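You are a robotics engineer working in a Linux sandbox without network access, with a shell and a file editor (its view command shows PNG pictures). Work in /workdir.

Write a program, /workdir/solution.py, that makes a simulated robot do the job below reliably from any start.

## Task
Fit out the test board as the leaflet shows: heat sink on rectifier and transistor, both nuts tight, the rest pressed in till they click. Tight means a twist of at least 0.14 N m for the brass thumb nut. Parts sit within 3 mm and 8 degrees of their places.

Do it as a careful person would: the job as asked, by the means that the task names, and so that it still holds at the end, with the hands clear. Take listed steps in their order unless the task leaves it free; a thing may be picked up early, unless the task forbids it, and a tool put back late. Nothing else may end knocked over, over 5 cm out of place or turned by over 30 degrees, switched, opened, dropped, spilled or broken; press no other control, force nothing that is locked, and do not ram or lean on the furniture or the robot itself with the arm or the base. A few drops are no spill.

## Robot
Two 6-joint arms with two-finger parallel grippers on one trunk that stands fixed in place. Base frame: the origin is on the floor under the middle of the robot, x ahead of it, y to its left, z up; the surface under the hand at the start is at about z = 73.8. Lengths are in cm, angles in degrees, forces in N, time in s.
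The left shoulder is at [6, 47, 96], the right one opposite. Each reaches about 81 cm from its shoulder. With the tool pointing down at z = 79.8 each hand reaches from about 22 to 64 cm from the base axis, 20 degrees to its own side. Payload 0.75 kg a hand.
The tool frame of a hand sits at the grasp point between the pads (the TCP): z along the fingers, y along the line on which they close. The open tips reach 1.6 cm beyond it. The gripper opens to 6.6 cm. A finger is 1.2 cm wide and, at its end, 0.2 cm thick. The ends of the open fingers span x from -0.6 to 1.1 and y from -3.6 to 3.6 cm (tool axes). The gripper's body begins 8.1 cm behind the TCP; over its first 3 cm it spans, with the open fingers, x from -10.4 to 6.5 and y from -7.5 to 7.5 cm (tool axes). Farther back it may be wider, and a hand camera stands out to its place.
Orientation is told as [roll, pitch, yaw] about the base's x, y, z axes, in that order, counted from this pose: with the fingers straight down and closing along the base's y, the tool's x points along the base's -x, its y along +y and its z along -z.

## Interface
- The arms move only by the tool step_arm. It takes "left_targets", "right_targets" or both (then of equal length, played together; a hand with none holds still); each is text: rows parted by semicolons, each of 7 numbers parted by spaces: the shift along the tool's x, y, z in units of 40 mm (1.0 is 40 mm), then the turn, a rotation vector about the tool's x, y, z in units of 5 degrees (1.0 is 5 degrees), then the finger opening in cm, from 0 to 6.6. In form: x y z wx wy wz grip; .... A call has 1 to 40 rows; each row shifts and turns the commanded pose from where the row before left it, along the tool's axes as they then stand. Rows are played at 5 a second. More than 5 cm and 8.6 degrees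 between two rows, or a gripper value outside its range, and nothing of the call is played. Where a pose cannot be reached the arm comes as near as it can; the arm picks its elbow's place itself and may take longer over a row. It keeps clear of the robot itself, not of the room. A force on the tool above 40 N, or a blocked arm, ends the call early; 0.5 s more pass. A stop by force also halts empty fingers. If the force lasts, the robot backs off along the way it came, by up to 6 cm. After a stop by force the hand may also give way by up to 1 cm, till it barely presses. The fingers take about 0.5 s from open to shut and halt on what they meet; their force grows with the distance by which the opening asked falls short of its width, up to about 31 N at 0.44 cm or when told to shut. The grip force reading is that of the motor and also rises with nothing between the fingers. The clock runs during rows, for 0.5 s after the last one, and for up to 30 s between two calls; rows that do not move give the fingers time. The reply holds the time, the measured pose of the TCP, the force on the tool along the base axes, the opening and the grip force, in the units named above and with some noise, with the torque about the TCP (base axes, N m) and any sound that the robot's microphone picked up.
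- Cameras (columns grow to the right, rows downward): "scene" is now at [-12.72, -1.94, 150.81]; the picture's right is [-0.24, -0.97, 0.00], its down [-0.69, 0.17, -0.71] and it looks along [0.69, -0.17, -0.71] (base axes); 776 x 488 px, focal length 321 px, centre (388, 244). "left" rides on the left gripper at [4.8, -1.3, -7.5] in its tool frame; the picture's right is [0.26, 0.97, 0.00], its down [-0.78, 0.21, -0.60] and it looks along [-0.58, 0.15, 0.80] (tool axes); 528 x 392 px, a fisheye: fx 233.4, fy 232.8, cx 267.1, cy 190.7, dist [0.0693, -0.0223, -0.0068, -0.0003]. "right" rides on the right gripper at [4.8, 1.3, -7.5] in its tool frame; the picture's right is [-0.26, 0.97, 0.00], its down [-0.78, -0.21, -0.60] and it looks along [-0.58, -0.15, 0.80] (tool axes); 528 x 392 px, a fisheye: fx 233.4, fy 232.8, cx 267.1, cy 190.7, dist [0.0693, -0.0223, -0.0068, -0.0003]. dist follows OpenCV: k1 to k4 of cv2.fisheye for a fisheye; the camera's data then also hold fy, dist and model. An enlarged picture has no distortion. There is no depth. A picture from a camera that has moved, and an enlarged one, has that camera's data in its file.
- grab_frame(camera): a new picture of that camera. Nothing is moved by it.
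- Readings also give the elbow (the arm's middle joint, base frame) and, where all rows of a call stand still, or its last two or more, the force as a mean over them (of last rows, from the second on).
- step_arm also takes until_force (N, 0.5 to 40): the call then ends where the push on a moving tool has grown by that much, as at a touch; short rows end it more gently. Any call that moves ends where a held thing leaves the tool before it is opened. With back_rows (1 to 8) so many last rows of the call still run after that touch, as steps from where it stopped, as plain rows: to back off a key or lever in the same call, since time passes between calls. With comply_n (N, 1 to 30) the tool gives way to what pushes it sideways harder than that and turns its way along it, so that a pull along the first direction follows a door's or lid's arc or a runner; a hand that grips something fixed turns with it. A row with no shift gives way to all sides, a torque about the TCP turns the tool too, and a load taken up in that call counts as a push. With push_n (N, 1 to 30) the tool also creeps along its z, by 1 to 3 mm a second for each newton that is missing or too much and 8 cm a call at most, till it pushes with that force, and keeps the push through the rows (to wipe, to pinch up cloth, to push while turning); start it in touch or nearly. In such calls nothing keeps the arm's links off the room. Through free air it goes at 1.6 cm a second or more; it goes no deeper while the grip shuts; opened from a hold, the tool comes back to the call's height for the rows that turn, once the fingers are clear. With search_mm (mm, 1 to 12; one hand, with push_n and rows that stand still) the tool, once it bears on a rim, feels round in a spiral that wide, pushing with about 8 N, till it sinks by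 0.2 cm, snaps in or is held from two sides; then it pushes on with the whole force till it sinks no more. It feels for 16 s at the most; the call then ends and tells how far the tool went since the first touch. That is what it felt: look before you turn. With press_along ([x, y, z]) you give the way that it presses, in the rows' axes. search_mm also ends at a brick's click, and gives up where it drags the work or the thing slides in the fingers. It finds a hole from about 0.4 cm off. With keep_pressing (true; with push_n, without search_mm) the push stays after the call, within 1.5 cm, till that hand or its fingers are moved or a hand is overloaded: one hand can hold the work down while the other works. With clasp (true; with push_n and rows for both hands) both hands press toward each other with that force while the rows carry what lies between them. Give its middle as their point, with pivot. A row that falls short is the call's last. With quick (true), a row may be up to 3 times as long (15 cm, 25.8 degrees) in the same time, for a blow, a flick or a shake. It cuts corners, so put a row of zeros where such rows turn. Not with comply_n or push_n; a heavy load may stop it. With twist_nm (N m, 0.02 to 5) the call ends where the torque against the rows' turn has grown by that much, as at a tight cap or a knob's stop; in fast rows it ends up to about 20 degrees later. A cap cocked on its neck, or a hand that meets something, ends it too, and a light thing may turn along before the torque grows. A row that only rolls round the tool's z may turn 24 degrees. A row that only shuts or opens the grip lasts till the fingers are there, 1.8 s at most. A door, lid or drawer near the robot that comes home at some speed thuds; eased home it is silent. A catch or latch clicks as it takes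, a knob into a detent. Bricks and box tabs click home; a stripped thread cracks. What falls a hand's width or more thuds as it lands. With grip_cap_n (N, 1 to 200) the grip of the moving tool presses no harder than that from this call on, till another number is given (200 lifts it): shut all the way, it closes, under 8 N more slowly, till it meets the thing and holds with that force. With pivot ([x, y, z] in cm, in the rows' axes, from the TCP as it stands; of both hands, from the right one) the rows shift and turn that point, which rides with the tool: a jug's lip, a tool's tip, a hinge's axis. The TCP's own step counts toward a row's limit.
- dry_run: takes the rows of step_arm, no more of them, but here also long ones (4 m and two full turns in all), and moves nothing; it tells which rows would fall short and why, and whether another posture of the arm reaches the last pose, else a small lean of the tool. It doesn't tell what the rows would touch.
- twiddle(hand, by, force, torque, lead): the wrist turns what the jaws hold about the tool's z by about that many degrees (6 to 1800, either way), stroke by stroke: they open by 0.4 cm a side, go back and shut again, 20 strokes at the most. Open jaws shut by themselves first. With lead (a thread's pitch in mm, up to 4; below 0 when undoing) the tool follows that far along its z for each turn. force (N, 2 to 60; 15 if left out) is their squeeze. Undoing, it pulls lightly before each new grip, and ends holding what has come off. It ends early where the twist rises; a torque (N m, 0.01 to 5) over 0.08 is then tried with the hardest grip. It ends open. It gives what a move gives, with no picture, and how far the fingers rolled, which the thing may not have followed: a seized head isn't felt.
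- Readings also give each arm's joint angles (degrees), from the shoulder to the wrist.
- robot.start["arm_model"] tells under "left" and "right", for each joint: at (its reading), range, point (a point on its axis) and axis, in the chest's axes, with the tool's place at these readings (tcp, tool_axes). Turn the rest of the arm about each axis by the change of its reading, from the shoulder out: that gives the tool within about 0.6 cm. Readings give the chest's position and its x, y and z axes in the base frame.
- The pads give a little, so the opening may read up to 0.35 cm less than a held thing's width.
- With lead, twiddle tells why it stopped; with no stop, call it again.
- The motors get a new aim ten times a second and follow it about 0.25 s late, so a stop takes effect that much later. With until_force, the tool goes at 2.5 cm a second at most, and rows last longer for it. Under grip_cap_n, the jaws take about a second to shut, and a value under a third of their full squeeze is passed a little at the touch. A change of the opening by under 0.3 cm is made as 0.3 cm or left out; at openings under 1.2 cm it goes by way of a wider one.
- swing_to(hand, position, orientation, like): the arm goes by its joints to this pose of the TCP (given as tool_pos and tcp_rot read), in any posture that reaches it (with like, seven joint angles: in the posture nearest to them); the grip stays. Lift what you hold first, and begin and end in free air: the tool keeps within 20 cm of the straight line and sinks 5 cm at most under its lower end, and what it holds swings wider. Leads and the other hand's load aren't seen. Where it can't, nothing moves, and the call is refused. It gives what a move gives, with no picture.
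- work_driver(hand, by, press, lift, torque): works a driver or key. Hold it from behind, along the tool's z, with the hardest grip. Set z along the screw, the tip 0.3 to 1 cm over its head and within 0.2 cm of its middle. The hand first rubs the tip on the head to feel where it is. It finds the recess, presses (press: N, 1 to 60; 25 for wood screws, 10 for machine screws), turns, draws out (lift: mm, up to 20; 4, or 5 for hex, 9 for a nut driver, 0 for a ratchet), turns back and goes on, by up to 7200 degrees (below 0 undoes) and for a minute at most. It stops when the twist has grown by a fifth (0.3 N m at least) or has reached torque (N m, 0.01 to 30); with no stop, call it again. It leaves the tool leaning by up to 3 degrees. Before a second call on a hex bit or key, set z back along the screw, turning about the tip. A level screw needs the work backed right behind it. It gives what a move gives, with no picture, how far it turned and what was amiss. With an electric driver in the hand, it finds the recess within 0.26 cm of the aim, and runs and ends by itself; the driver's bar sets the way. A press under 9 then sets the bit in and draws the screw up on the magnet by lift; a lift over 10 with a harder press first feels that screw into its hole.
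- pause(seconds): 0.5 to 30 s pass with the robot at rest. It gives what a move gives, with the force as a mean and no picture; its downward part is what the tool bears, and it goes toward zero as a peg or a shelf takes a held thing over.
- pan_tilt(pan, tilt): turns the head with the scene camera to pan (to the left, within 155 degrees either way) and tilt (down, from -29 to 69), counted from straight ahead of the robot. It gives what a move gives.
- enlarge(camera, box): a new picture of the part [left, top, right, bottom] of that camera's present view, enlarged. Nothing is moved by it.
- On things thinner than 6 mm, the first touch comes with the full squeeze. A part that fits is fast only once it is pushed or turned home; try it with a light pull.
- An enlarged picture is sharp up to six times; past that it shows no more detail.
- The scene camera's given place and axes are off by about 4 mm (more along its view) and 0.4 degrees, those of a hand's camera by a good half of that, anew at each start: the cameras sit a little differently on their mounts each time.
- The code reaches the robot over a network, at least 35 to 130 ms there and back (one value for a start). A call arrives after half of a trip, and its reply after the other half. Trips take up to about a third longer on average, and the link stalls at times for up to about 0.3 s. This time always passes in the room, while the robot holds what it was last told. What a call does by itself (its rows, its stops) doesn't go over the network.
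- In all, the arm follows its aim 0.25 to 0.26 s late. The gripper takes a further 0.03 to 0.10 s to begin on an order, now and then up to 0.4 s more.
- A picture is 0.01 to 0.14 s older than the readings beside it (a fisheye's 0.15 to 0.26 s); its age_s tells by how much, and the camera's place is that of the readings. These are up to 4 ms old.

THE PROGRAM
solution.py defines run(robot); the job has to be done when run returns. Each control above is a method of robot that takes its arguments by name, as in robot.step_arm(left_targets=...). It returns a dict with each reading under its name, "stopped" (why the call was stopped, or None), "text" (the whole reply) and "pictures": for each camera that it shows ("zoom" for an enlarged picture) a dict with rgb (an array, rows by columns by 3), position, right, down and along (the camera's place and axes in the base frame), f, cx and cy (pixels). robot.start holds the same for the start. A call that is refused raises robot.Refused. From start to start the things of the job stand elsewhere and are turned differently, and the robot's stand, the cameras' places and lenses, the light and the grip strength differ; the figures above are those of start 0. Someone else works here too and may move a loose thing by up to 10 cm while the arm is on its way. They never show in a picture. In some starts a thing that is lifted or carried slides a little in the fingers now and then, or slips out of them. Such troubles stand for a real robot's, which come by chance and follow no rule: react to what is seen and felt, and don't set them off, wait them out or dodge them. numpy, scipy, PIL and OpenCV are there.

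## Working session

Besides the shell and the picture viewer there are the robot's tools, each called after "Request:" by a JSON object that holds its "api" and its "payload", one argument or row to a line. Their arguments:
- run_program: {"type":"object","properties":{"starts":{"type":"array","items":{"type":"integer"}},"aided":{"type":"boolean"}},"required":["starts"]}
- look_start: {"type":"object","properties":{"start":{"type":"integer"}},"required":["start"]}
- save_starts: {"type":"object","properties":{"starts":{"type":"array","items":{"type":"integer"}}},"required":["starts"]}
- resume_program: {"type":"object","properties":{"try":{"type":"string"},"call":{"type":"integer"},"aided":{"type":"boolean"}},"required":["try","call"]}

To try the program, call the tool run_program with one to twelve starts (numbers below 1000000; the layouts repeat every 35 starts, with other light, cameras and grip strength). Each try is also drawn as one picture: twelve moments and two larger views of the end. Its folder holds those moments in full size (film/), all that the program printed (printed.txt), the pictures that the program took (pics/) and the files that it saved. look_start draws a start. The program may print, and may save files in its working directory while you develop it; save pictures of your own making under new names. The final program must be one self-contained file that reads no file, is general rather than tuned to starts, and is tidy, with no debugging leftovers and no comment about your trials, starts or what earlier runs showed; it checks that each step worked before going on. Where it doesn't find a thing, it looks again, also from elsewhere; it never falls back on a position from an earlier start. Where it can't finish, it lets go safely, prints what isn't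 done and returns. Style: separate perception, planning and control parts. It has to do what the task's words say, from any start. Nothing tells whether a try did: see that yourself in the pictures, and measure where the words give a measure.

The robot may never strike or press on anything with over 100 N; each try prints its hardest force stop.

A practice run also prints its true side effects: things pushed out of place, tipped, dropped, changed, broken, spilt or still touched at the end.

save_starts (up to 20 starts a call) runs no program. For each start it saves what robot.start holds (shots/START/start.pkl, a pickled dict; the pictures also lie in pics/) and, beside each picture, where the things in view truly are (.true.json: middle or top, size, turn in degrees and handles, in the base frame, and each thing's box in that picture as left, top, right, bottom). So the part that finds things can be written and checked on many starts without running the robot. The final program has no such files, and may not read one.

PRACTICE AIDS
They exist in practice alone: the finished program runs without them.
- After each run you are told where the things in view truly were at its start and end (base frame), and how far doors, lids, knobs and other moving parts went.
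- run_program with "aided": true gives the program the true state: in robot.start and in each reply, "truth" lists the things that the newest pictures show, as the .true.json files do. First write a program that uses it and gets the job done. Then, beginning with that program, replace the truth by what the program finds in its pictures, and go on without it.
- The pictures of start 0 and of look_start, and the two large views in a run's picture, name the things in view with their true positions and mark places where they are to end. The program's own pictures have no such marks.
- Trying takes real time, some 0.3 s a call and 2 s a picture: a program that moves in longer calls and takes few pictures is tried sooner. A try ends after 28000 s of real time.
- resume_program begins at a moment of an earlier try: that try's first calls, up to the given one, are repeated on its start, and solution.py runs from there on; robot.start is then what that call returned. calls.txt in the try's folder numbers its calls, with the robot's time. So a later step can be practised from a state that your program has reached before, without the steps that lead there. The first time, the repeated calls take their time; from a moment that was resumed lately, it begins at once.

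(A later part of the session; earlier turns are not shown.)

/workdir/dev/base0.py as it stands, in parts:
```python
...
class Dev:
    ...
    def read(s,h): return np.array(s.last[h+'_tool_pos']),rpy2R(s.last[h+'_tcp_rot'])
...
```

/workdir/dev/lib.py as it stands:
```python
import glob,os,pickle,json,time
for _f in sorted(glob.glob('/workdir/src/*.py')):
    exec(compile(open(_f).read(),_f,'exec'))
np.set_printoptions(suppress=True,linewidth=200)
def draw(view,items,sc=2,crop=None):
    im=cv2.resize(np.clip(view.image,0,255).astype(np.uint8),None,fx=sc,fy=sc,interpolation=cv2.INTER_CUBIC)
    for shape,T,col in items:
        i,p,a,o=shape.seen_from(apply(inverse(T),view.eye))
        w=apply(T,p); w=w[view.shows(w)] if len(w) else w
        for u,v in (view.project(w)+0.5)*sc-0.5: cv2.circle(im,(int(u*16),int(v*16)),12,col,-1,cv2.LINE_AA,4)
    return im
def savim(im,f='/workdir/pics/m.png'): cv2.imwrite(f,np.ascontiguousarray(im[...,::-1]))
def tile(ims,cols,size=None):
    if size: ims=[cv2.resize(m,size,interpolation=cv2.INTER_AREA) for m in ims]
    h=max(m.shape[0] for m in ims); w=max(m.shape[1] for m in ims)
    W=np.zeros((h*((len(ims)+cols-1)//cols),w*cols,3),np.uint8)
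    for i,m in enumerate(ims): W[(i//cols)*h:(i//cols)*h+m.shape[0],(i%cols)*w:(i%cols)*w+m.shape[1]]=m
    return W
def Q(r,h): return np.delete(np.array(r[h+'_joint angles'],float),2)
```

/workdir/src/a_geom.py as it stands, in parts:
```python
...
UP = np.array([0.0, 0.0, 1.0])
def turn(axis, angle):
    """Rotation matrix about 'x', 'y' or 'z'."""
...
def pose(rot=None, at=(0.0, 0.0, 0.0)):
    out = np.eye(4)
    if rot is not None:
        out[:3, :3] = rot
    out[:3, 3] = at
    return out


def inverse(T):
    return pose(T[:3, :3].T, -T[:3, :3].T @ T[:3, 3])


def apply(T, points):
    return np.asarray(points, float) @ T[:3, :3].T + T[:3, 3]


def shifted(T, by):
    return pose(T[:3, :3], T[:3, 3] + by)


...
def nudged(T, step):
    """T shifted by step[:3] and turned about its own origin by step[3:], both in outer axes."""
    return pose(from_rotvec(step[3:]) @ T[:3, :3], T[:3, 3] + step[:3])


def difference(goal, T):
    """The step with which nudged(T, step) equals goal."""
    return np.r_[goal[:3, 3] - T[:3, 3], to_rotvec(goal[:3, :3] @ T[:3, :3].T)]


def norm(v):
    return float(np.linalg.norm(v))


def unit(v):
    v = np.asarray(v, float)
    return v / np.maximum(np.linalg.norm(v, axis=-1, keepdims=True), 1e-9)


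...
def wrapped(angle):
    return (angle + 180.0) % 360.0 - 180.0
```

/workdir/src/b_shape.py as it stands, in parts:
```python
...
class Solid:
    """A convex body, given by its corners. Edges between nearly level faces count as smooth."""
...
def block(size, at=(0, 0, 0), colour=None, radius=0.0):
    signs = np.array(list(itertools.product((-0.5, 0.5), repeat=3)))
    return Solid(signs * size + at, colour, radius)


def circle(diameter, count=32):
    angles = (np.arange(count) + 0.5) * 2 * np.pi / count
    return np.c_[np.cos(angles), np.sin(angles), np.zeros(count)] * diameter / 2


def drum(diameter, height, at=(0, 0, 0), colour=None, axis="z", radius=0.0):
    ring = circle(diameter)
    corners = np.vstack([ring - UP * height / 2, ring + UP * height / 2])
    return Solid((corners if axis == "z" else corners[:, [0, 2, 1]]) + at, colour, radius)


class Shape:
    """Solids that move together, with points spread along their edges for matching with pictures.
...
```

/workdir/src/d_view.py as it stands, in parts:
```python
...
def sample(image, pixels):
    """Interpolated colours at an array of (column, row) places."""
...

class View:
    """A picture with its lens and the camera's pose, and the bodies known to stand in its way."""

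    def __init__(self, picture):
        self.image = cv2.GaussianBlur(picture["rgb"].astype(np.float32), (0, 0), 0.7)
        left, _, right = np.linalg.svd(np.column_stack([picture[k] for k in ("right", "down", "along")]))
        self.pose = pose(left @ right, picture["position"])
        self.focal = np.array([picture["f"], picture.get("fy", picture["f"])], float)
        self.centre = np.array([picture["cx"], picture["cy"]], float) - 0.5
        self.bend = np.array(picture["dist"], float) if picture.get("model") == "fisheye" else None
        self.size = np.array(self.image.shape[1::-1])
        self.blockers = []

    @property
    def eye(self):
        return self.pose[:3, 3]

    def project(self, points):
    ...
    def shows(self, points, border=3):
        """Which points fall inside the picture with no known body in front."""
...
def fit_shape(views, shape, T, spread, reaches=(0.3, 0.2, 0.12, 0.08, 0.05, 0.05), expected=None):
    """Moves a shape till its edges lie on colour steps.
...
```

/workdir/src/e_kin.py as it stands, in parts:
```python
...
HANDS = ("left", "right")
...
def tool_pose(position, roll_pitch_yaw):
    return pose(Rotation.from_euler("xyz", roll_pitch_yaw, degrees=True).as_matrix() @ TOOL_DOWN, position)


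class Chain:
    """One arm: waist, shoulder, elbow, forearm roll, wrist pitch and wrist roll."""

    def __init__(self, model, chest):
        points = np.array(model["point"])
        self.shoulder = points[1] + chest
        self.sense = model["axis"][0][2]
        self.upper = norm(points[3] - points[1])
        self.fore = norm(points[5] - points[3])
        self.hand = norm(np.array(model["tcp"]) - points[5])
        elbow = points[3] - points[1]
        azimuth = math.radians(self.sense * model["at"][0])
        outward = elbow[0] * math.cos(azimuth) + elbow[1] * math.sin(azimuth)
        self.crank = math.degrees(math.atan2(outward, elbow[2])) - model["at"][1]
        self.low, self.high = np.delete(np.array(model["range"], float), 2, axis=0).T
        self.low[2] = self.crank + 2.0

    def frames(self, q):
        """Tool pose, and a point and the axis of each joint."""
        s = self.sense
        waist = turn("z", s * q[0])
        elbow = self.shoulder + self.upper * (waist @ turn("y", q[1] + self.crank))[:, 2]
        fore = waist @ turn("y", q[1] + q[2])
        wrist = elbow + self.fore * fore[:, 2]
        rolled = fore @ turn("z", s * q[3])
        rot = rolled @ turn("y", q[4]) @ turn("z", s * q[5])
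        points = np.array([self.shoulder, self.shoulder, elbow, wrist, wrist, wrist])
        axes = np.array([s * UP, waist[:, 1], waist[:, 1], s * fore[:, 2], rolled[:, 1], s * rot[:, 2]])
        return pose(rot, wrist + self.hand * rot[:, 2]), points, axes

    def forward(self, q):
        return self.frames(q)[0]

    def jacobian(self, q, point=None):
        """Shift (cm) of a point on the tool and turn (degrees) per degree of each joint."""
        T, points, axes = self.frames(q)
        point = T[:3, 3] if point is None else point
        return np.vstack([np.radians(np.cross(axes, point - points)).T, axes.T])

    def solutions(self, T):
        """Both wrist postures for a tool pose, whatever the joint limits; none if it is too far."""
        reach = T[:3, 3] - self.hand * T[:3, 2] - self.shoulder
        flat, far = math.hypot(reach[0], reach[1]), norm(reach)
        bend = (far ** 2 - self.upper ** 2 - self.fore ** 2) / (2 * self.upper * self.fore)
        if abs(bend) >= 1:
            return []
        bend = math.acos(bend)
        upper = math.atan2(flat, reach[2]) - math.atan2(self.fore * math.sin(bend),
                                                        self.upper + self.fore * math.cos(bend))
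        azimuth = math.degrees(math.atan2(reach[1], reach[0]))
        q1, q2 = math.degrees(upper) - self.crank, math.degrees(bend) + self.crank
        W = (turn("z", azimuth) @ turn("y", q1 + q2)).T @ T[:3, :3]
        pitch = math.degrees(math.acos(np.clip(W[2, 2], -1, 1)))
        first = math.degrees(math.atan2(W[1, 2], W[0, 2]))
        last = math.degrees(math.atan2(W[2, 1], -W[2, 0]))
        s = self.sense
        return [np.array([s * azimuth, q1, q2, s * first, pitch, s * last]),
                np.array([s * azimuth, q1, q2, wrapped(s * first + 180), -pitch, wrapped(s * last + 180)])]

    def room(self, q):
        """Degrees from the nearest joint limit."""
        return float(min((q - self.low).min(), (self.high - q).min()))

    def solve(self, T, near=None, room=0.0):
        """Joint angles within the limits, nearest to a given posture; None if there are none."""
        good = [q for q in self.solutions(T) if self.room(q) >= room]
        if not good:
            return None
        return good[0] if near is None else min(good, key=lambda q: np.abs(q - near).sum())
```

```bash
cd /workdir && cat > src/c_models.py <<'E'


# =============================================================================================
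# Models: the gripper, the parts and the board
# =============================================================================================

TIP = np.array([0.28, 0.0, 1.6])
TIP_HALF_WIDTH = 0.44
FULL_OPENING = 6.6


def prism(sections):
    """Solid through rectangles, each given as (z, x from, x to, y from, y to)."""
    return Solid([(x, y, z) for z, x0, x1, y0, y1 in sections for x in (x0, x1) for y in (y0, y1)])


def finger(side):
    """A shut finger in the tool frame: blade, knuckle and carriage."""
    end, waist = (1.6, -0.16, 0.72, 0.0, 0.18), (-4.1, -2.4, 2.0, 0.5, 2.4)
    pieces = ([end, waist], [waist, (-5.2, -2.9, 3.1, 0.6, 2.6), (-6.5, -2.9, 3.1, 0.7, 2.6)],
              [(-6.5, -2.1, 2.1, 0.7, 2.6), (-8.3, -2.1, 2.1, 0.7, 2.6)])
    return [prism([(z, x0, x1, side * y0, side * y1) for z, x0, x1, y0, y1 in piece]) for piece in pieces]


FINGERS = {side: finger(side) for side in (-1, 1)}
PALM = [prism([(-8.1, -2.2, 2.2, -7.6, 7.6), (-11.0, -2.2, 2.2, -7.6, 7.6)]),
        prism([(-11.0, -3.0, 3.0, -3.0, 3.0), (-23.0, -3.0, 3.0, -3.0, 3.0)]),
        prism([(-9.5, -10.4, -5.0, -2.4, 2.4), (-11.7, -11.3, -2.0, -2.4, 2.4), (-14.0, -8.5, -2.0, -2.4, 2.4)])]
LENS = prism([(-7.0, 4.6, 5.8, -2.3, 2.3), (-8.2, 2.0, 6.6, -2.6, 2.6), (-9.4, 2.0, 6.0, -2.6, 2.6)])

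BLACK, SILVER, GREY, BROWN = (45, 45, 45), (200, 200, 195), (165, 165, 160), (135, 65, 30)
BRASS, ORANGE, COPPER, YELLOW = (190, 135, 35), (230, 125, 40), (200, 130, 45), (245, 205, 40)
PURPLE, BLUE, TEAL, RED = (125, 55, 155), (50, 95, 180), (40, 150, 135), (215, 50, 40)


class Kind:
    """A kind of part, with its origin in the middle of its foot, z up and x along its length.

    folds tells how many turns about z leave it the same (0: any).
    """

    def __init__(self, name, size, solids, folds):
        self.name, self.size, self.solids, self.folds = name, np.array(size, float), solids, folds
        self.shape = Shape(solids)
        self.corners = np.vstack([solid.corners for solid in solids])
        self.middle = UP * size[2] / 2


def box_kind(name, size, colour, folds=2):
    return Kind(name, size, [block(size, UP * size[2] / 2, colour, 0.08)], folds)


def can_kind(name, diameter, height, colour):
    return Kind(name, (diameter, diameter, height), [drum(diameter, height, UP * height / 2, colour, radius=0.05)], 0)


KINDS = {kind.name: kind for kind in (
    box_kind("rectifier", (2.8, 2.8, 1.2), BROWN, 4),
    box_kind("transistor", (3.6, 2.4, 1.2), BLACK),
    Kind("heat sink", (13.4, 3.6, 2.5), [block((13.4, 3.6, 0.3), UP * 0.15, SILVER),
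                                         block((5.0, 3.6, 2.2), UP * 1.4, GREY)], 2),
    can_kind("nut", 2.1, 1.2, BRASS),
    Kind("transformer", (2.4, 2.2, 2.6), [block((2.4, 2.2, 0.7), UP * 0.35, BLACK),
                                          block((2.4, 0.8, 1.9), UP * 1.65, BLACK),
                                          block((1.5, 2.0, 1.3), UP * 1.55, ORANGE, 0.25)], 2),
    box_kind("grey capacitor", (3.6, 2.2, 3.0), GREY),
    box_kind("black capacitor", (3.6, 1.6, 2.6), BLACK),
    Kind("choke", (3.2, 2.0, 3.8), [block((3.2, 2.0, 0.7), UP * 0.35, BLACK),
                                    drum(3.0, 1.5, UP * 2.3, COPPER, "y", 0.15)], 2),
    can_kind("purple can", 1.3, 2.1, PURPLE),
    can_kind("blue can", 1.6, 2.6, BLUE),
    box_kind("relay", (2.1, 1.7, 2.0), TEAL),
    box_kind("yellow capacitor", (2.6, 1.3, 2.1), YELLOW),
    can_kind("buzzer", 1.5, 1.5, BLACK),
    Kind("control card", (4.4, 1.0, 3.4), [block((4.4, 1.0, 0.7), UP * 0.35, BLUE),
                                           block((4.4, 0.3, 2.7), UP * 2.05, BLUE),
                                           block((2.2, 0.2, 0.8), (0, -0.25, 2.0), BLACK)], 1),
    box_kind("fuse carrier", (3.0, 1.2, 1.8), RED),
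)}

# The leaflet's steps in their order: the kind of part, its place on the board, and how it is fixed.
LAID, SCREWED, CLICKED = "laid", "screwed", "clicked"
LEAFLET = (
    ("rectifier", (-5.56, 5.86, 0.0), LAID),
    ("transistor", (-1.16, 5.86, 0.0), LAID),
    ("heat sink", (-3.16, 5.86, 1.2), LAID),
    ("nut", (-8.76, 5.86, 1.5), SCREWED),
    ("nut", (2.44, 5.86, 1.5), SCREWED),
    ("transformer", (8.05, 1.08, 0.0), CLICKED),
    ("grey capacitor", (2.84, 1.08, 0.0), CLICKED),
    ("black capacitor", (-2.57, 1.08, 0.0), CLICKED),
    ("black capacitor", (-7.78, 1.08, 0.0), CLICKED),
    ("choke", (7.85, 5.86, 0.0), CLICKED),
    ("purple can", (8.26, -2.92, 0.0), CLICKED),
    ("blue can", (4.55, -2.92, 0.0), CLICKED),
    ("blue can", (0.84, -2.92, 0.0), CLICKED),
    ("relay", (-3.58, -2.92, 0.0), CLICKED),
    ("yellow capacitor", (-8.19, -2.92, 0.0), CLICKED),
    ("buzzer", (5.86, -6.33, 0.0), CLICKED),
    ("control card", (-1.17, -6.33, 0.0), CLICKED),
    ("fuse carrier", (-7.80, -6.33, 0.0), CLICKED),
)
TABLE_HEIGHT = 73.8
BOARD_HEIGHT = 75.8
BOARD_FRAME = (23.6, 19.1)
WALL, STUD_DIAMETER, STUD_HEIGHT = 0.3, 0.5, 2.4


class Place:
    """Where a part belongs, in the board's frame: x to the right, y to the back, z up from its face."""

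    def __init__(self, name, at, fixing):
        self.kind, self.at, self.fixing = KINDS[name], np.array(at), fixing
        self.wall_height = 0.0 if at[2] else 0.35 if fixing == LAID else 0.58
        self.part = None
        self.done = False

    def rim(self, out, height):
        """Corners of the part's outline, widened by out, at a height over the board."""
        size = self.kind.size
        if self.kind.folds == 0:
            corners = circle(size[0] + 2 * out, 24)
        else:
            corners = np.array([[-1, -1, 0], [1, -1, 0], [1, 1, 0], [-1, 1, 0]]) * (size / 2 + out)
        return corners + self.at + UP * height

    def wall_lines(self):
        """Outer top edges of the socket's white wall."""
        corners = self.rim(WALL, self.wall_height)
        return [(a, b, UP, unit(np.cross(b - a, UP)), GRADED) for a, b in zip(corners, np.roll(corners, -1, 0))]

    def wall(self):
        return Solid(np.vstack([self.rim(WALL, 0.0), self.rim(WALL, self.wall_height)]))


SOCKETS = [place for place in itertools.starmap(Place, LEAFLET) if place.wall_height]
BOARD_SHAPE = Shape([], [line for place in SOCKETS for line in place.wall_lines()], 0.2)
E
python3 - <<'E'
import re
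p='/workdir/src/e_kin.py'; s=open(p).read()
s=s.replace('''    """One arm: waist, shoulder, elbow, forearm roll, wrist pitch and wrist roll."""

    def __init__(self, model, chest):
''','''    """One arm: waist, shoulder, elbow, forearm roll, wrist pitch and wrist roll.

    Joint angles are counted as they are read; zeros holds what the true angles have more.
    """

    def __init__(self, model, chest):
        self.zeros = np.zeros(6)
''')
s=s.replace('''        s = self.sense
        waist = turn''','''        s, q = self.sense, q + self.zeros
        waist = turn''')
s=s.replace('''        return [np.array([s * azimuth, q1, q2, s * first, pitch, s * last]),
                np.array([s * azimuth, q1, q2, wrapped(s * first + 180), -pitch, wrapped(s * last + 180)])]
''','''        return wrapped(np.array([s * azimuth, q1, q2, s * first, pitch, s * last]) - self.zeros)
''')
s=s.replace('''    def solutions(self, T):
        """Both wrist postures for a tool pose, whatever the joint limits; none if it is too far."""''','''    def posture(self, T):
        """Joint angles for a tool pose with the wrist bent down, whatever the limits; None if too far."""''')
s=s.replace("            return []\n","            return None\n")
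i=s.index('    def solve(')
s=s[:i]+'''    def solve(self, T, room=0.0):
        """Joint angles at least so far within the limits; None if there are none."""
        q = self.posture(T)
        return q if q is not None and self.room(q) >= room else None

    def joints(self, T, rounded):
        """Joint angles from a reading of the tool's pose and the coarser readings of the joints."""
        weights = 1 / np.array([0.01, 0.01, 0.01, 0.04, 0.04, 0.04])
        rows = np.vstack([self.jacobian(rounded) * weights[:, None], np.eye(6) / 0.05])
        miss = np.r_[difference(T, self.forward(rounded)) * weights, np.zeros(6)]
        return rounded + np.linalg.lstsq(rows, miss, rcond=None)[0]

    def torques(self, q, force, point):
        """What the joints must give (N m) for a point of the tool to push with a force."""
        return np.degrees(self.jacobian(q, point)[:3]).T @ force / 100

    def weight(self, q):
        """Torque (N m) of the arm's own weight about each joint."""
        T, points, axes = self.frames(q)
        elbow, wrist = points[2], points[3]
        masses = ((0.79, 2, 0.3 * self.shoulder + 0.7 * elbow), (0.73, 3, 0.38 * elbow + 0.62 * wrist),
                  (0.12, 5, wrist + 4.7 * T[:3, 2]), (0.6, 6, wrist + 10.5 * T[:3, 2] - 2.4 * T[:3, 0]))
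        torque = np.zeros(6)
        for mass, joints, centre in masses:
            lever = centre - points[:joints]
            torque[:joints] += 0.0981 * mass * (axes[:joints, 1] * lever[:, 0] - axes[:joints, 0] * lever[:, 1])
        return torque
'''
s=s.replace("        self.low[2] = self.crank + 2.0\n","        self.low[2], self.low[4] = self.crank + 4.0, 8.0\n")
open(p,'w').write(s)
p='/workdir/src/d_view.py'; s=open(p).read()
s=s.replace('''class View:
    """A picture with its lens and the camera's pose, and the bodies known to stand in its way."""

    def __init__(self, picture):
        self.image = cv2.GaussianBlur(picture["rgb"].astype(np.float32), (0, 0), 0.7)
        left, _, right = np.linalg.svd(np.column_stack([picture[k] for k in ("right", "down", "along")]))
        self.pose = pose(left @ right, picture["position"])
''','''def camera_pose(picture):
    left, _, right = np.linalg.svd(np.column_stack([picture[k] for k in ("right", "down", "along")]))
    return pose(left @ right, picture["position"])


class View:
    """A picture with its lens and the camera's pose, and the bodies known to stand in its way.

    reading is what the robot told of that pose: joint angles for a hand, the pose itself for the head.
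    """

    def __init__(self, picture, camera="scene", reading=None):
        self.image = cv2.GaussianBlur(picture["rgb"].astype(np.float32), (0, 0), 0.7)
        self.pose = camera_pose(picture)
        self.camera, self.reading = camera, self.pose if reading is None else reading
''')
open(p,'w').write(s)
E
cat > src/f_rig.py <<'E'


# =============================================================================================
# Perception: calibration of arms and cameras against the board
# =============================================================================================

def read_joints(reply, hand):
    return np.delete(np.array(reply[hand + "_joint angles"], float), 2)


def read_tool(reply, hand):
    return tool_pose(reply[hand + "_tool_pos"], reply[hand + "_tcp_rot"])


class Rig:
    """The board's pose and the errors of joint zeros and camera mounts that explain all views of it."""

    SLOTS = {"board": slice(0, 6), "scene": slice(6, 12), "left": slice(12, 18), "right": slice(18, 24)}
    ZEROS = {"left": slice(24, 30), "right": slice(30, 36)}
    SPREAD = np.r_[5, 5, 0.02, 0.02, 0.02, 5, [0.3] * 3, [0.3] * 3, [0.15, 0.15, 0.15, 0.2, 0.2, 0.2] * 2,
                   [1.0, 0.6, 0.7, 3.0, 3.0, 3.0] * 2]
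    SLACK = np.array([0.04, 0.05, 0.06, 0.15, 0.15, 0.3])

    def __init__(self, start):
        chest = np.array(start["chest position"], float)
        self.nominal = {hand: Chain(start["arm_model"][hand], chest) for hand in HANDS}
        self.chains = {hand: Chain(start["arm_model"][hand], chest) for hand in HANDS}
        self.mounts = {}
        for hand, chain in self.nominal.items():
            q = chain.joints(read_tool(start, hand), read_joints(start, hand))
            self.mounts[hand] = inverse(chain.forward(q)) @ camera_pose(start["pictures"][hand])
        self.errors = np.zeros(36)
        self.first_guess = None
        self.sightings = []

    @property
    def board(self):
        return nudged(self.first_guess, self.errors[self.SLOTS["board"]])

    def mount(self, hand):
        return nudged(self.mounts[hand], self.errors[self.SLOTS[hand]])

    def camera(self, name, reading):
        """True pose of a camera."""
        if name == "scene":
            return reading @ nudged(np.eye(4), self.errors[self.SLOTS["scene"]])
        return self.chains[name].forward(reading) @ self.mount(name)

    def view(self, picture, name, rounded=None):
        """A picture as a view from where the camera truly is; rounded are the arm's last joint readings."""
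        reading = None
        if name != "scene":
            chain = self.nominal[name]
            tool = camera_pose(picture) @ inverse(self.mounts[name])
            reading = chain.joints(tool, chain.joints(tool, rounded))
        view = View(picture, name, reading)
        view.pose = self.camera(name, view.reading)
        return view

    def add(self, view, fit):
        """Takes in a fit of the board to a view."""
        spread = np.linalg.inv(0.15 * fit.information + np.eye(6) * 1e-3)
        spread += np.diag([0.015, 0.015, 0.015, 0.06, 0.06, 0.04]) ** 2
        if view.camera != "scene":
            slack = self.chains[view.camera].jacobian(view.reading, fit.pose[:3, 3]) * self.SLACK
            spread += slack @ slack.T
        whiten = np.linalg.inv(np.linalg.cholesky(spread))
        self.sightings.append((view.camera, view.reading, inverse(view.pose) @ fit.pose, whiten))

    def misfit(self, sighting):
        """Whitened disagreement of a sighting with the estimate, and its change with each error."""
        name, reading, relative, whiten = sighting
        camera = self.camera(name, reading)
        seen = camera @ relative
        slope = np.zeros((6, 36))
        slope[:, self.SLOTS["board"]] = -np.eye(6)
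        axes = reading[:3, :3] if name == "scene" else self.chains[name].forward(reading)[:3, :3]
        swing = np.radians(np.cross(axes.T, seen[:3, 3] - camera[:3, 3])).T
        slope[:, self.SLOTS[name]] = np.block([[axes, swing], [np.zeros((3, 3)), axes]])
        if name != "scene":
            slope[:, self.ZEROS[name]] = self.chains[name].jacobian(reading, seen[:3, 3])
        return whiten @ difference(seen, self.board), whiten @ slope

    def solve(self, rounds=4):
        """Updates the estimate; sightings that disagree with the rest count for little."""
        for count in range(rounds):
            normal, pull = np.diag(self.SPREAD ** -2.0), -self.errors / self.SPREAD ** 2
            for miss, slope in map(self.misfit, self.sightings):
                trust = 1.0 if count == 0 and len(self.sightings) < 12 else 1 / (1 + miss @ miss / 30)
                normal += trust * slope.T @ slope
                pull -= trust * slope.T @ miss
            self.errors += np.linalg.solve(normal, pull)
            for hand in HANDS:
                self.chains[hand].zeros = self.errors[self.ZEROS[hand]]


def rectified(view, T, size, scale):
    """What a view shows of the plane z = 0 of a frame, around its origin, and where it shows it."""
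    xs, ys = np.meshgrid(*[(np.arange(round(length * scale)) - round(length * scale) / 2) / scale for length in size])
    points = apply(T, np.stack([xs, ys, np.zeros_like(xs)], -1))
    shown = view.shows(points[::4, ::4].reshape(-1, 3)).reshape(points[::4, ::4].shape[:2])
    return sample(view.image, view.project(points)), cv2.resize(shown.astype(np.float32), xs.shape[::-1])


def search_board(view, T, leeway, angles):
    """Slides and turns the pattern of white socket walls on green to where it best matches a view."""
    scale, size = 8, np.array([24.0, 20.0])
    image, shown = rectified(view, shifted(T, UP * 0.5), size + 2 * np.asarray(leeway), scale)
    red, green, blue = np.ascontiguousarray(image.transpose(2, 0, 1))
    thin = np.clip(cv2.morphologyEx(red, cv2.MORPH_TOPHAT, np.ones((7, 7))) / 100, 0, 1)
    walls = thin * shown * cv2.dilate(((green > 1.3 * red) & (green > 1.1 * blue)).astype(np.uint8), np.ones((7, 7)))
    walls = cv2.GaussianBlur(walls, (0, 0), 1.5) - cv2.GaussianBlur(walls, (0, 0), 6)
    best = None
    for angle in angles:
        pattern = np.zeros((size[::-1] * scale).astype(int), np.float32)
        for place in SOCKETS:
            corners = (place.rim(0.17, 0.0) @ turn("z", angle).T)[:, :2] + size / 2
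            cv2.polylines(pattern, [np.int32(corners * scale * 16)], True, 1, 2, cv2.LINE_8, 4)
        _, score, _, at = cv2.minMaxLoc(cv2.matchTemplate(walls, pattern, cv2.TM_CCORR))
        if best is None or score > best[0]:
            best = score, angle, np.array(at) / scale - leeway
    return T @ pose(turn("z", best[1]), (*best[2], 0.0))
E
cat > dev/r1.py <<'E'
exec(open('/workdir/dev/lib.py').read())
def calib(s,verbose=False):
    st=pickle.load(open(f'/workdir/shots/{s}/start.pkl','rb')); rig=Rig(st)
    L=pickle.load(open(f'/workdir/runs/006_start{s}/log.pkl','rb')); last=st
    for t,r,c in L:
        if 'left_tool_pos' in r: last=r
        if not r['pictures'] or t.startswith('swing'): continue
        h=t.split()[1]; v=rig.view(list(r['pictures'].values())[0],h,None if h=='scene' else read_joints(last,h))
        if rig.first_guess is None:
            v0=rig.view(st['pictures']['scene'],'scene')
            rig.first_guess=search_board(v0,pose(turn('z',-90),[52,5,BOARD_HEIGHT]),(20,14),range(-9,10,3))
        T=search_board(v,rig.board,(4,4),range(-9,10))
        f=fit_shape([v],BOARD_SHAPE,T,[1,1,.05,.5,.5,5] if h!='scene' else [1,1,1,1,1,5],(.5,.4,.3,.3))
        f=fit_shape([v],BOARD_SHAPE,f.pose,[1,1,1,5,5,5],(.3,.3,.2,.2,.12,.08,.05,.05))
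        if verbose: print(t,difference(f.pose,rig.board).round(2),round(f.support,2),round(f.length))
        if f.support>.5: rig.add(v,f); rig.solve()
    return rig
if __name__=='__main__':
  for s in (0,12,5):
    t=time.time(); rig=calib(s,s==0); print(time.time()-t)
    print(rig.board[:3,3].round(2),rig.errors.reshape(6,6).round(2),[round(norm(rig.misfit(x)[0]),1) for x in rig.sightings])
    pickle.dump((rig.errors,rig.first_guess),open(f'dev/rig{s}.pkl','wb'))
    tr=json.load(open(f'shots/{s}/pics/000_scene.true.json'))['things']; print([x for x in tr if 'board' in x['name']])
  print(rig.mounts)
E
python3 dev/r1.py
```

```text
zoom scene [ 0.66  0.13 -0.73  0.22 -0.27  0.07] 0.97 132
grab left [-0.92  0.65 -0.64  3.52  1.07 -3.92] 0.59 132
zoom left [-0.    0.02 -0.06 -0.3   0.33 -0.15] 0.8 107
grab left [ 0.47  0.07  0.18  0.27 -0.49  0.24] 0.76 146
grab left [-0.3   0.05 -0.05  0.37  0.68 -0.05] 0.85 116
zoom left [-0.09 -0.03 -0.04 -0.35  0.16 -0.15] 0.91 126
grab left [ 0.26 -0.14  0.13  0.36  0.05 -0.19] 0.76 124
grab left [-0.06  0.07 -0.19 -0.63  0.3  -0.  ] 0.89 109
zoom left [-0.05  0.02 -0.08 -0.04 -0.1   0.18] 0.98 122
grab left [-0.03 -0.07 -0.19  0.23  1.38  0.08] 0.61 136
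grab left [ 0.02  0.01  0.06  0.32 -0.07  0.24] 0.72 130
zoom left [ 0.03  0.01 -0.02  0.23 -0.32  0.23] 0.79 124
grab left [-0.02  0.04  0.14 -0.05  0.46 -0.03] 0.69 131
grab left [-0.1  -0.01 -0.04 -0.17  0.16 -0.03] 0.71 136
zoom left [-0.04 -0.01 -0.11 -0.36  0.01 -0.21] 0.89 137
grab left [-0.01  0.01  0.06 -0.28 -0.11 -0.01] 0.74 126
grab left [ 0.17 -0.08 -0.01 -0.55 -0.32 -0.47] 0.51 138
zoom left [ 0.12 -0.05 -0.04 -0.22 -0.34 -0.28] 0.73 108
grab left [ 0.    0.1   0.01 -0.28  0.14  0.21] 0.61 131
grab left [-0.01  0.04 -0.03 -0.44 -0.5  -0.01] 0.68 138
zoom left [ 0.02  0.04 -0.05 -0.24  0.11 -0.03] 0.82 139
grab left [ 0.02  0.01 -0.03  0.27  0.14  0.07] 0.67 140
grab right [-0.64 -0.08 -0.45 -1.98 -0.35 -0.28] 0.4 132
zoom right [-0.65 -0.07 -0.54 -2.06 -0.21 -0.1 ] 0.64 134
grab right [-0.45 -0.06  0.1  -1.41  0.04  0.15] 0.66 125
grab right [-0.09 -0.02 -0.06 -0.51  0.49  0.02] 0.83 128
zoom right [-0.03 -0.03 -0.06  0.03  0.26 -0.02] 0.93 130
grab right [ 0.05 -0.07  0.07 -0.14  0.73 -0.24] 0.59 138
grab right [-0.01  0.05 -0.04  0.01  0.1  -0.12] 0.54 135
zoom right [-0.05  0.02 -0.03  0.08 -0.06  0.05] 0.62 108
grab right [ 0.12 -0.11 -0.01 -1.02 -1.09 -0.81] 0.51 130
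grab right [ 0.04 -0.04  0.03 -0.9  -0.13  0.12] 0.65 138
zoom right [ 0.06 -0.07 -0.01 -0.16 -0.08  0.09] 0.72 136
grab right [ 0.   -0.04 -0.14  0.06  0.71 -0.02] 0.54 130
grab right [ 0.04  0.05  0.07 -0.02  0.09  0.24] 0.63 149
zoom right [ 0.04  0.03 -0.01 -0.31 -0.25  0.09] 0.7 116
grab right [-0.12 -0.04 -0.04  0.11  1.01  0.13] 0.5 134
grab right [-0.01  0.04  0.02 -0.51  0.22  0.17] 0.77 141
zoom right [ 0.03  0.02 -0.04 -0.09 -0.04 -0.01] 0.89 131
grab right [-0.01 -0.05 -0.06  0.14  0.36 -0.31] 0.53 135
grab right [-0.09 -0.06  0.08 -0.44 -1.01 -0.31] 0.47 138
zoom right [-0.03 -0.05 -0.05 -0.27  0.5  -0.26] 0.57 120
grab right [ 0.01  0.   -0.12  0.06  0.97 -0.15] 0.4 131
5.834537506103516
[54.47  4.6  75.8 ] [[ 1.35 -0.15 -0.   -0.   -0.01 -0.48]
 [-0.31 -0.71  0.09  0.11  0.25  0.3 ]
 [-0.09  0.03 -0.05 -0.19 -0.22 -0.  ]
 [ 0.12  0.12 -0.01  0.06  0.16 -0.02]
 [-0.63  0.12  0.    2.67 -3.53  0.58]
 [-1.15 -0.14 -0.02  1.5  -1.69 -1.41]] [2.9, 1.5, 1.0, 1.4, 1.4, 1.6, 2.8, 1.5, 1.0, 3.8, 1.4, 1.8, 1.8, 1.0, 1.9, 1.0, 2.0, 1.7, 1.6, 1.6, 1.2, 1.0, 1.7, 2.8, 0.9, 0.6, 1.4, 0.7, 0.8, 3.9, 1.6, 0.9, 1.9, 0.9, 1.0, 1.5, 1.0, 1.4, 1.4]
[]
5.76997971534729
[48.79 -0.45 75.8 ] [[ 0.54 -0.32 -0.   -0.   -0.01 -0.46]
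 [ 0.02 -0.44 -0.07 -0.    0.19  0.22]
 [-0.03 -0.13  0.05  0.21  0.01  0.04]
 [ 0.01  0.21  0.24  0.36 -0.03 -0.03]
 [-0.3  -0.01 -0.07  2.52 -2.32 -4.78]
 [-1.31 -0.3   0.19  2.38  0.24 -0.64]] [1.4, 1.6, 1.3, 1.7, 1.7, 1.4, 2.3, 1.9, 5.2, 1.4, 1.3, 2.2, 0.6, 2.0, 1.9, 1.7, 1.7, 1.8, 1.4, 3.2, 2.9, 2.4, 0.8, 1.6, 1.0, 1.1, 1.5, 0.7, 0.6, 1.7, 0.9, 1.5, 1.9, 2.0, 1.6, 0.6, 2.6, 1.6, 1.2]
[]
7.452404499053955
[43.36 -0.16 75.79] [[-0.39  0.09 -0.01  0.01 -0.01  0.1 ]
 [ 0.02 -0.19 -0.17 -0.29  0.04 -0.11]
 [-0.16  0.01  0.29 -0.    0.    0.02]
 [-0.12 -0.    0.01 -0.03  0.03  0.01]
 [ 0.12 -0.09  0.1   0.33 -0.44 -2.41]
 [ 1.65  0.64 -0.57 -4.49 -0.19  2.54]] [1.4, 1.5, 1.7, 0.7, 0.7, 0.6, 2.5, 0.9, 0.6, 2.4, 2.2, 1.0, 1.7, 1.0, 1.2, 1.9, 1.5, 1.4, 1.5, 1.4, 2.0, 0.7, 0.5, 1.3, 1.7, 1.8, 1.6, 2.8, 1.1, 0.7, 1.0, 1.0, 1.1, 1.0, 0.4, 0.6, 1.8, 1.0, 1.5, 1.4, 2.0, 1.8, 3.1]
[]
{'left': array([[ 0.2563316 , -0.77563619, -0.57678645,  4.74653177],
       [ 0.96658866,  0.20526386,  0.1535354 , -1.29899842],
       [-0.00069419, -0.59687122,  0.80233675, -7.58511465],
       [ 0.        ,  0.        ,  0.        ,  1.        ]]), 'right': array([[-0.25640096, -0.77567505, -0.57670337,  4.89741623],
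       [ 0.9665705 , -0.20567957, -0.15309273,  1.24481243],
       [ 0.00013411, -0.59667758,  0.80248105, -7.5234099 ],
       [ 0.        ,  0.        ,  0.        ,  1.        ]])}
```

```bash
cd /workdir && cat > dev/r2.py <<'E'
exec(open('/workdir/dev/lib.py').read())
for s in range(0,20,3):
    st=pickle.load(open(f'/workdir/shots/{s}/start.pkl','rb')); rig=Rig(st)
    print(s,[ (rig.mounts[h][:3,3].round(2),(inverse(read_tool(st,h))@camera_pose(st['pictures'][h]))[:3,3].round(2)) for h in HANDS], st['chest position'],st['chest axes'][0], rig.nominal['left'].shoulder, rig.nominal['right'].shoulder)
E
python3 dev/r2.py; grep -i -n "board" runs/008_start0/printed.txt runs/005_start0/calls.txt | head; python3 - <<'E'
import pickle
L=pickle.load(open('/workdir/runs/005_start0/log.pkl','rb'))
seen={}
for t,r,c in L:
    for x in r.get('truth',[]) or []: seen[(x['name'],tuple(x['centre']))]=x
for k,x in seen.items(): print({a:b for a,b in x.items() if a!='box'})
E
```

```text
0 [(array([ 4.72, -1.27, -7.62]), array([ 4.72, -1.27, -7.62])), (array([ 4.88,  1.2 , -7.54]), array([ 4.88,  1.2 , -7.54]))] [-0.0, -0.01, 96.0] [1.0, -0.0002, 0.0] [ 6.   46.99 96.  ] [  6.   -47.01  96.  ]
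3 [(array([ 4.83, -1.25, -7.61]), array([ 4.84, -1.23, -7.6 ])), (array([ 4.66,  1.33, -7.52]), array([ 4.66,  1.33, -7.53]))] [-0.02, 0.01, 95.99] [1.0, 0.0, 0.0] [ 5.98 47.01 95.99] [  5.98 -46.99  95.99]
6 [(array([ 4.74, -1.31, -7.62]), array([ 4.74, -1.31, -7.63])), (array([ 4.88,  1.3 , -7.54]), array([ 4.88,  1.3 , -7.55]))] [-0.01, 0.0, 96.0] [1.0, 0.0, 0.0] [ 5.99 47.   96.  ] [  5.99 -47.    96.  ]
9 [(array([ 4.8 , -1.32, -7.62]), array([ 4.8 , -1.32, -7.62])), (array([ 4.83,  1.37, -7.55]), array([ 4.82,  1.38, -7.56]))] [-0.0, -0.01, 95.99] [1.0, -0.0002, 0.0] [ 6.   46.99 95.99] [  6.   -47.01  95.99]
12 [(array([ 4.73, -1.21, -7.64]), array([ 4.72, -1.2 , -7.65])), (array([ 4.73,  1.12, -7.53]), array([ 4.73,  1.11, -7.53]))] [0.02, 0.0, 96.01] [1.0, -0.0002, 0.0] [ 6.02 47.   96.01] [  6.02 -47.    96.01]
15 [(array([ 4.71, -1.3 , -7.62]), array([ 4.71, -1.3 , -7.61])), (array([ 4.89,  1.27, -7.53]), array([ 4.89,  1.28, -7.53]))] [-0.02, -0.01, 96.0] [1.0, 0.0, 0.0] [ 5.98 46.99 96.  ] [  5.98 -47.01  96.  ]
18 [(array([ 4.8 , -1.31, -7.58]), array([ 4.81, -1.3 , -7.58])), (array([ 4.76,  1.35, -7.54]), array([ 4.76,  1.35, -7.54]))] [0.0, -0.02, 96.0] [1.0, -0.0002, 0.0] [ 6.   46.98 96.  ] [  6.   -47.02  96.  ]
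{'name': 'bridge rectifier', 'centre': [44.8, -14.9, 74.4], 'size': [2.8, 2.8, 1.2], 'yaw': 29.0, 'tilt': 0, 'foot_top_z': [73.8, 75.0]}
{'name': 'power transistor', 'centre': [54.3, 32.8, 74.4], 'size': [3.6, 2.4, 1.2], 'yaw': -159.0, 'tilt': 0, 'foot_top_z': [73.8, 75.0]}
{'name': 'long heat sink', 'centre': [40.2, 7.7, 75.0], 'size': [13.4, 3.6, 2.5], 'yaw': -81.0, 'tilt': 0, 'foot_top_z': [73.8, 76.3]}
{'name': 'choke coil', 'centre': [53.7, -29.8, 74.7], 'size': [3.2, 2.0, 3.8], 'yaw': -70.0, 'tilt': 95, 'foot_top_z': [73.5, 75.9]}
{'name': 'black box capacitor', 'centre': [35.3, -25.6, 74.6], 'size': [3.6, 1.6, 2.6], 'yaw': -30.0, 'tilt': 90, 'foot_top_z': [73.8, 75.4]}
{'name': 'black box capacitor', 'centre': [39.4, 25.9, 74.6], 'size': [3.6, 1.6, 2.6], 'yaw': 79.0, 'tilt': 90, 'foot_top_z': [73.8, 75.4]}
{'name': 'grey box capacitor', 'centre': [34.1, -6.9, 74.9], 'size': [3.6, 2.2, 3.0], 'yaw': -103.0, 'tilt': 90, 'foot_top_z': [73.8, 76.0]}
{'name': 'small transformer', 'centre': [50.1, -11.3, 75.1], 'size': [2.4, 2.2, 2.6], 'yaw': 130.0, 'tilt': 0, 'foot_top_z': [73.8, 76.4]}
{'name': 'yellow box capacitor', 'centre': [38.9, 20.2, 74.4], 'size': [2.6, 1.3, 2.1], 'yaw': -89.0, 'tilt': 90, 'foot_top_z': [73.8, 75.1]}
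{'name': 'plug-in relay', 'centre': [36.8, -13.6, 74.8], 'size': [2.1, 1.7, 2.0], 'yaw': -180.0, 'tilt': 0, 'foot_top_z': [73.8, 75.8]}
{'name': 'blue can capacitor', 'centre': [44.4, 21.4, 74.6], 'size': [1.6, 1.6, 2.6], 'yaw': 177.0, 'tilt': 90, 'foot_top_z': [73.8, 75.4]}
{'name': 'blue can capacitor', 'centre': [43.4, -27.0, 74.6], 'size': [1.6, 1.6, 2.6], 'yaw': 176.0, 'tilt': 90, 'foot_top_z': [73.8, 75.4]}
{'name': 'purple can capacitor', 'centre': [48.6, 22.2, 74.4], 'size': [1.3, 1.3, 2.1], 'yaw': 43.0, 'tilt': 90, 'foot_top_z': [73.8, 75.1]}
{'name': 'fuse carrier', 'centre': [37.7, -33.3, 74.3], 'size': [3.0, 1.2, 1.8], 'yaw': 17.0, 'tilt': 101, 'foot_top_z': [73.5, 75.2]}
{'name': 'control card', 'centre': [46.1, -34.1, 74.0], 'size': [4.4, 1.0, 3.4], 'yaw': 10.0, 'tilt': 106, 'foot_top_z': [73.1, 75.0]}
{'name': 'round buzzer', 'centre': [44.9, -23.2, 74.5], 'size': [1.5, 1.5, 1.5], 'yaw': -141.0, 'tilt': 0, 'foot_top_z': [73.8, 75.3]}
```

```bash
cd /workdir && cat >> dev/lib.py <<'E'
NAMES={'bridge rectifier':'rectifier','power transistor':'transistor','long heat sink':'heat sink','choke coil':'choke','black box capacitor':'black capacitor','grey box capacitor':'grey capacitor','small transformer':'transformer','yellow box capacitor':'yellow capacitor','plug-in relay':'relay','blue can capacitor':'blue can','purple can capacitor':'purple can','fuse carrier':'fuse carrier','control card':'control card','round buzzer':'buzzer','brass thumb nut':'nut'}
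def true_pose(x,sign=1):
    k=KINDS[NAMES[x['name']]]; R=turn('z',x['yaw'])@turn('x',sign*x['tilt'])
    return k,pose(R,np.array(x['centre'])-R@k.middle)
def loadrig(s):
    rig=Rig(pickle.load(open(f'/workdir/shots/{s}/start.pkl','rb'))); rig.errors,rig.first_guess=pickle.load(open(f'/workdir/dev/rig{s}.pkl','rb'))
    for h in HANDS: rig.chains[h].zeros=rig.errors[rig.ZEROS[h]]
    return rig
E
cat > dev/r3.py <<'E'
exec(open('/workdir/dev/lib.py').read())
rig=loadrig(0)
L=pickle.load(open('/workdir/runs/005_start0/log.pkl','rb')); tr=json.load(open(f'shots/0/pics/000_scene.true.json'))['things']
ims=[]
for t,r,c in L:
    if 'left_tool_pos' in r: last=r
    if not t.startswith('part') or t[5:] not in NAMES: continue
    p=list(r['pictures'].values())[0]; h=min(HANDS,key=lambda h:norm(p['position']-np.array(last[h+'_tool_pos'])))
    v=rig.view(p,h,read_joints(last,h))
    x=min([x for x in tr if x['name']==t[5:]],key=lambda x:norm(v.project(x['centre'])-264))
    best=None
    for sign in (1,-1):
      k,T0=true_pose(x,sign)
      for dx in (-.5,0,.5):
        for dy in (-.5,0,.5):
          f=fit_shape([v],k.shape,shifted(T0,[dx,dy,0]),[1,1,.01,.3,.3,10],(.4,.3,.2,.12,.08,.05))
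          if best is None or f.support>best[0].support: best=(f,T0,sign)
    f,T0,sign=best
    print(h[0],t[5:].ljust(22),x['centre'],sign,(apply(f.pose,k.middle)-x['centre']).round(2),difference(f.pose,T0)[3:].round(1),round(f.support,2))
    ims.append(draw(v,[(k.shape,f.pose,(255,0,255))],1)[114:414,114:414] if 'heat' not in t else cv2.resize(draw(v,[(k.shape,f.pose,(255,0,255))],1),(300,300)))
savim(tile([ims[i] for i in (2,3,12,14,15,20,21,28,29,30,31,10) if i<len(ims)],4))
E
python3 dev/r3.py
```

```text
l power transistor       [54.3, 32.8, 74.4] 1 [ 0.6  -0.54 -0.  ] [ 0.  -0.   0.1] 0.52
l power transistor       [54.3, 32.8, 74.4] 1 [ 0.51 -0.57 -0.  ] [ 0.1  0.  -0.8] 0.6
l long heat sink         [40.2, 7.7, 75.0] 1 [-0.5  -0.41  0.  ] [0.3 0.  0.2] 0.19
l long heat sink         [40.2, 7.7, 75.0] 1 [ 0.43 -0.45 -0.  ] [ 0.  -0.  -0.1] 0.26
l black box capacitor    [39.4, 25.9, 74.6] -1 [ 0.77 -0.22  0.  ] [-0.   0.  -0.3] 0.48
l black box capacitor    [39.4, 25.9, 74.6] -1 [ 0.52 -0.16  0.  ] [ 0.2 -0.  -0.4] 0.38
l yellow box capacitor   [38.9, 20.2, 74.4] 1 [ 0.05 -0.35 -0.  ] [-0.  -0.   5.7] 0.26
l yellow box capacitor   [38.9, 20.2, 74.4] 1 [ 0.7  -0.24  0.  ] [ 0.1  0.  -1. ] 0.45
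l blue can capacitor     [44.4, 21.4, 74.6] 1 [0.51 0.32 0.  ] [ 0.  -0.  -2.7] 0.37
l blue can capacitor     [44.4, 21.4, 74.6] -1 [ 0.47  0.56 -0.  ] [0.  0.  1.6] 0.33
l purple can capacitor   [48.6, 22.2, 74.4] 1 [ 0.57 -0.18  0.  ] [-0.  -0.   0.7] 0.34
l purple can capacitor   [48.6, 22.2, 74.4] 1 [ 0.51 -0.08 -0.  ] [ 0.   0.  -4.2] 0.3
r bridge rectifier       [44.8, -14.9, 74.4] 1 [ 0.72 -0.02  0.  ] [-0.   0.1 -0.5] 0.57
r bridge rectifier       [44.8, -14.9, 74.4] 1 [ 0.46 -0.59 -0.  ] [ 0.1  0.1 -0. ] 0.53
r choke coil             [53.7, -29.8, 74.7] 1 [ 0.67 -0.4  -0.  ] [-0.  -0.1 -1.1] 0.65
r choke coil             [53.7, -29.8, 74.7] 1 [ 0.68 -0.54 -0.  ] [ 0.  -0.1 -0.2] 0.66
r black box capacitor    [35.3, -25.6, 74.6] -1 [ 0.78 -0.26  0.  ] [ 0.1  0.1 -0.6] 0.73
r black box capacitor    [35.3, -25.6, 74.6] 1 [ 0.75 -0.24 -0.01] [ 0.3 -0.1 -0.7] 0.89
r grey box capacitor     [34.1, -6.9, 74.9] -1 [ 0.47 -0.07  0.  ] [ 0.   0.  -0.1] 0.46
r grey box capacitor     [34.1, -6.9, 74.9] -1 [ 0.85 -0.21  0.  ] [-0.1  0.  -0.2] 0.9
r small transformer      [50.1, -11.3, 75.1] 1 [ 0.63 -0.65 -0.  ] [-0.1 -0.  -0.8] 0.43
r small transformer      [50.1, -11.3, 75.1] 1 [ 0.61 -0.45 -0.  ] [ 0.  -0.1 -0.4] 0.57
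r plug-in relay          [36.8, -13.6, 74.8] 1 [ 0.48 -0.22  0.  ] [-0.  -0.  -0.2] 0.42
r plug-in relay          [36.8, -13.6, 74.8] 1 [ 0.8  -0.25  0.  ] [-0.1 -0.  -0.5] 0.94
r blue can capacitor     [43.4, -27.0, 74.6] -1 [ 0.35  0.15 -0.  ] [ 0. -0. -1.] 0.43
r blue can capacitor     [43.4, -27.0, 74.6] -1 [ 0.06 -0.43  0.  ] [ 0.  -0.  -1.3] 0.31
r fuse carrier           [37.7, -33.3, 74.3] 1 [ 0.69 -0.35 -0.  ] [-0.1 -0.  -0.3] 0.98
r fuse carrier           [37.7, -33.3, 74.3] 1 [ 0.59 -0.39  0.  ] [ 0.  -0.1 -1.7] 0.91
r control card           [46.1, -34.1, 74.0] 1 [ 0.71 -0.38 -0.01] [ 0.4  0.  -0.4] 0.93
r control card           [46.1, -34.1, 74.0] 1 [ 0.65 -0.43 -0.  ] [-0.   0.2 -0.7] 0.74
r round buzzer           [44.9, -23.2, 74.5] 1 [ 0.8  -0.34 -0.  ] [-0.   0.   0.6] 0.94
r round buzzer           [44.9, -23.2, 74.5] 1 [ 0.71 -0.36 -0.  ] [-0.  -0.   0.4] 0.83
```

```bash
cd /workdir && cat > dev/r4.py <<'E'
exec(open('/workdir/dev/lib.py').read())
for s in (0,12,5):
    rig=Rig(pickle.load(open(f'/workdir/shots/{s}/start.pkl','rb')))
    L=pickle.load(open(f'runs/006_start{s}/log.pkl','rb'))
    for h in HANDS:
        ch=rig.nominal[h]; D=[]; prev=None
        for t,r,c in L:
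            if t in('move '+h,'swing '+h):
                q=ch.joints(read_tool(r,h),read_joints(r,h))
                if t[0]=='m': D.append((q-c[h],np.sign(c[h]-prev)*(abs(c[h]-prev)>2),ch.weight(q)))
                prev=c[h]
        D=np.array(D); out=[]
        for j in range(6):
            m=D[:,1,j]!=0; A=np.c_[-D[m,1,j],D[m,2,j]]; x=np.linalg.lstsq(A,D[m,0,j],rcond=1e-3)[0]
            out.append('%5.2f %5.2f (%.2f)'%(x[0],x[1],(D[m,0,j]-A@x).std()))
        print(s,h[0],' | '.join(out), D[:,2].std(0).round(2))
E
python3 dev/r4.py
```

```text
0 l  0.19  0.00 (0.11) |  0.68  0.16 (0.17) |  0.26  0.10 (0.38) |  0.05  0.62 (0.11) | -0.10  1.18 (0.27) |  0.29 10.04 (0.13) [0.   1.55 0.09 0.16 0.08 0.  ]
0 r  0.27  0.00 (0.08) |  0.81  0.15 (0.22) |  0.46  0.21 (0.41) |  0.13  1.06 (0.17) |  0.12  0.15 (0.29) |  0.42 21.30 (0.22) [0.   1.62 0.1  0.14 0.12 0.  ]
12 l  0.20  0.00 (0.10) |  0.71  0.18 (0.35) |  0.30  0.08 (0.65) |  0.05  1.03 (0.11) | -0.09  1.12 (0.35) |  0.45 -2.69 (0.15) [0.   1.57 0.1  0.16 0.09 0.  ]
12 r  0.18  0.00 (0.22) |  0.77  0.16 (0.16) |  0.37  0.15 (0.39) |  0.14  0.71 (0.15) |  0.01 -0.33 (0.20) |  0.20 11.20 (0.34) [0.   1.54 0.08 0.17 0.09 0.  ]
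5 l  0.24  0.00 (0.13) |  0.82  0.15 (0.19) |  0.48  0.22 (0.29) |  0.21  0.48 (0.15) |  0.10  0.53 (0.23) |  0.37 -11.41 (0.10) [0.   1.48 0.13 0.14 0.12 0.  ]
5 r  0.25  0.00 (0.08) |  0.79  0.17 (0.16) |  0.34  0.12 (0.27) |  0.12  0.86 (0.09) |  0.10 -0.19 (0.19) |  0.29  5.98 (0.17) [0.   1.52 0.1  0.16 0.12 0.  ]
```

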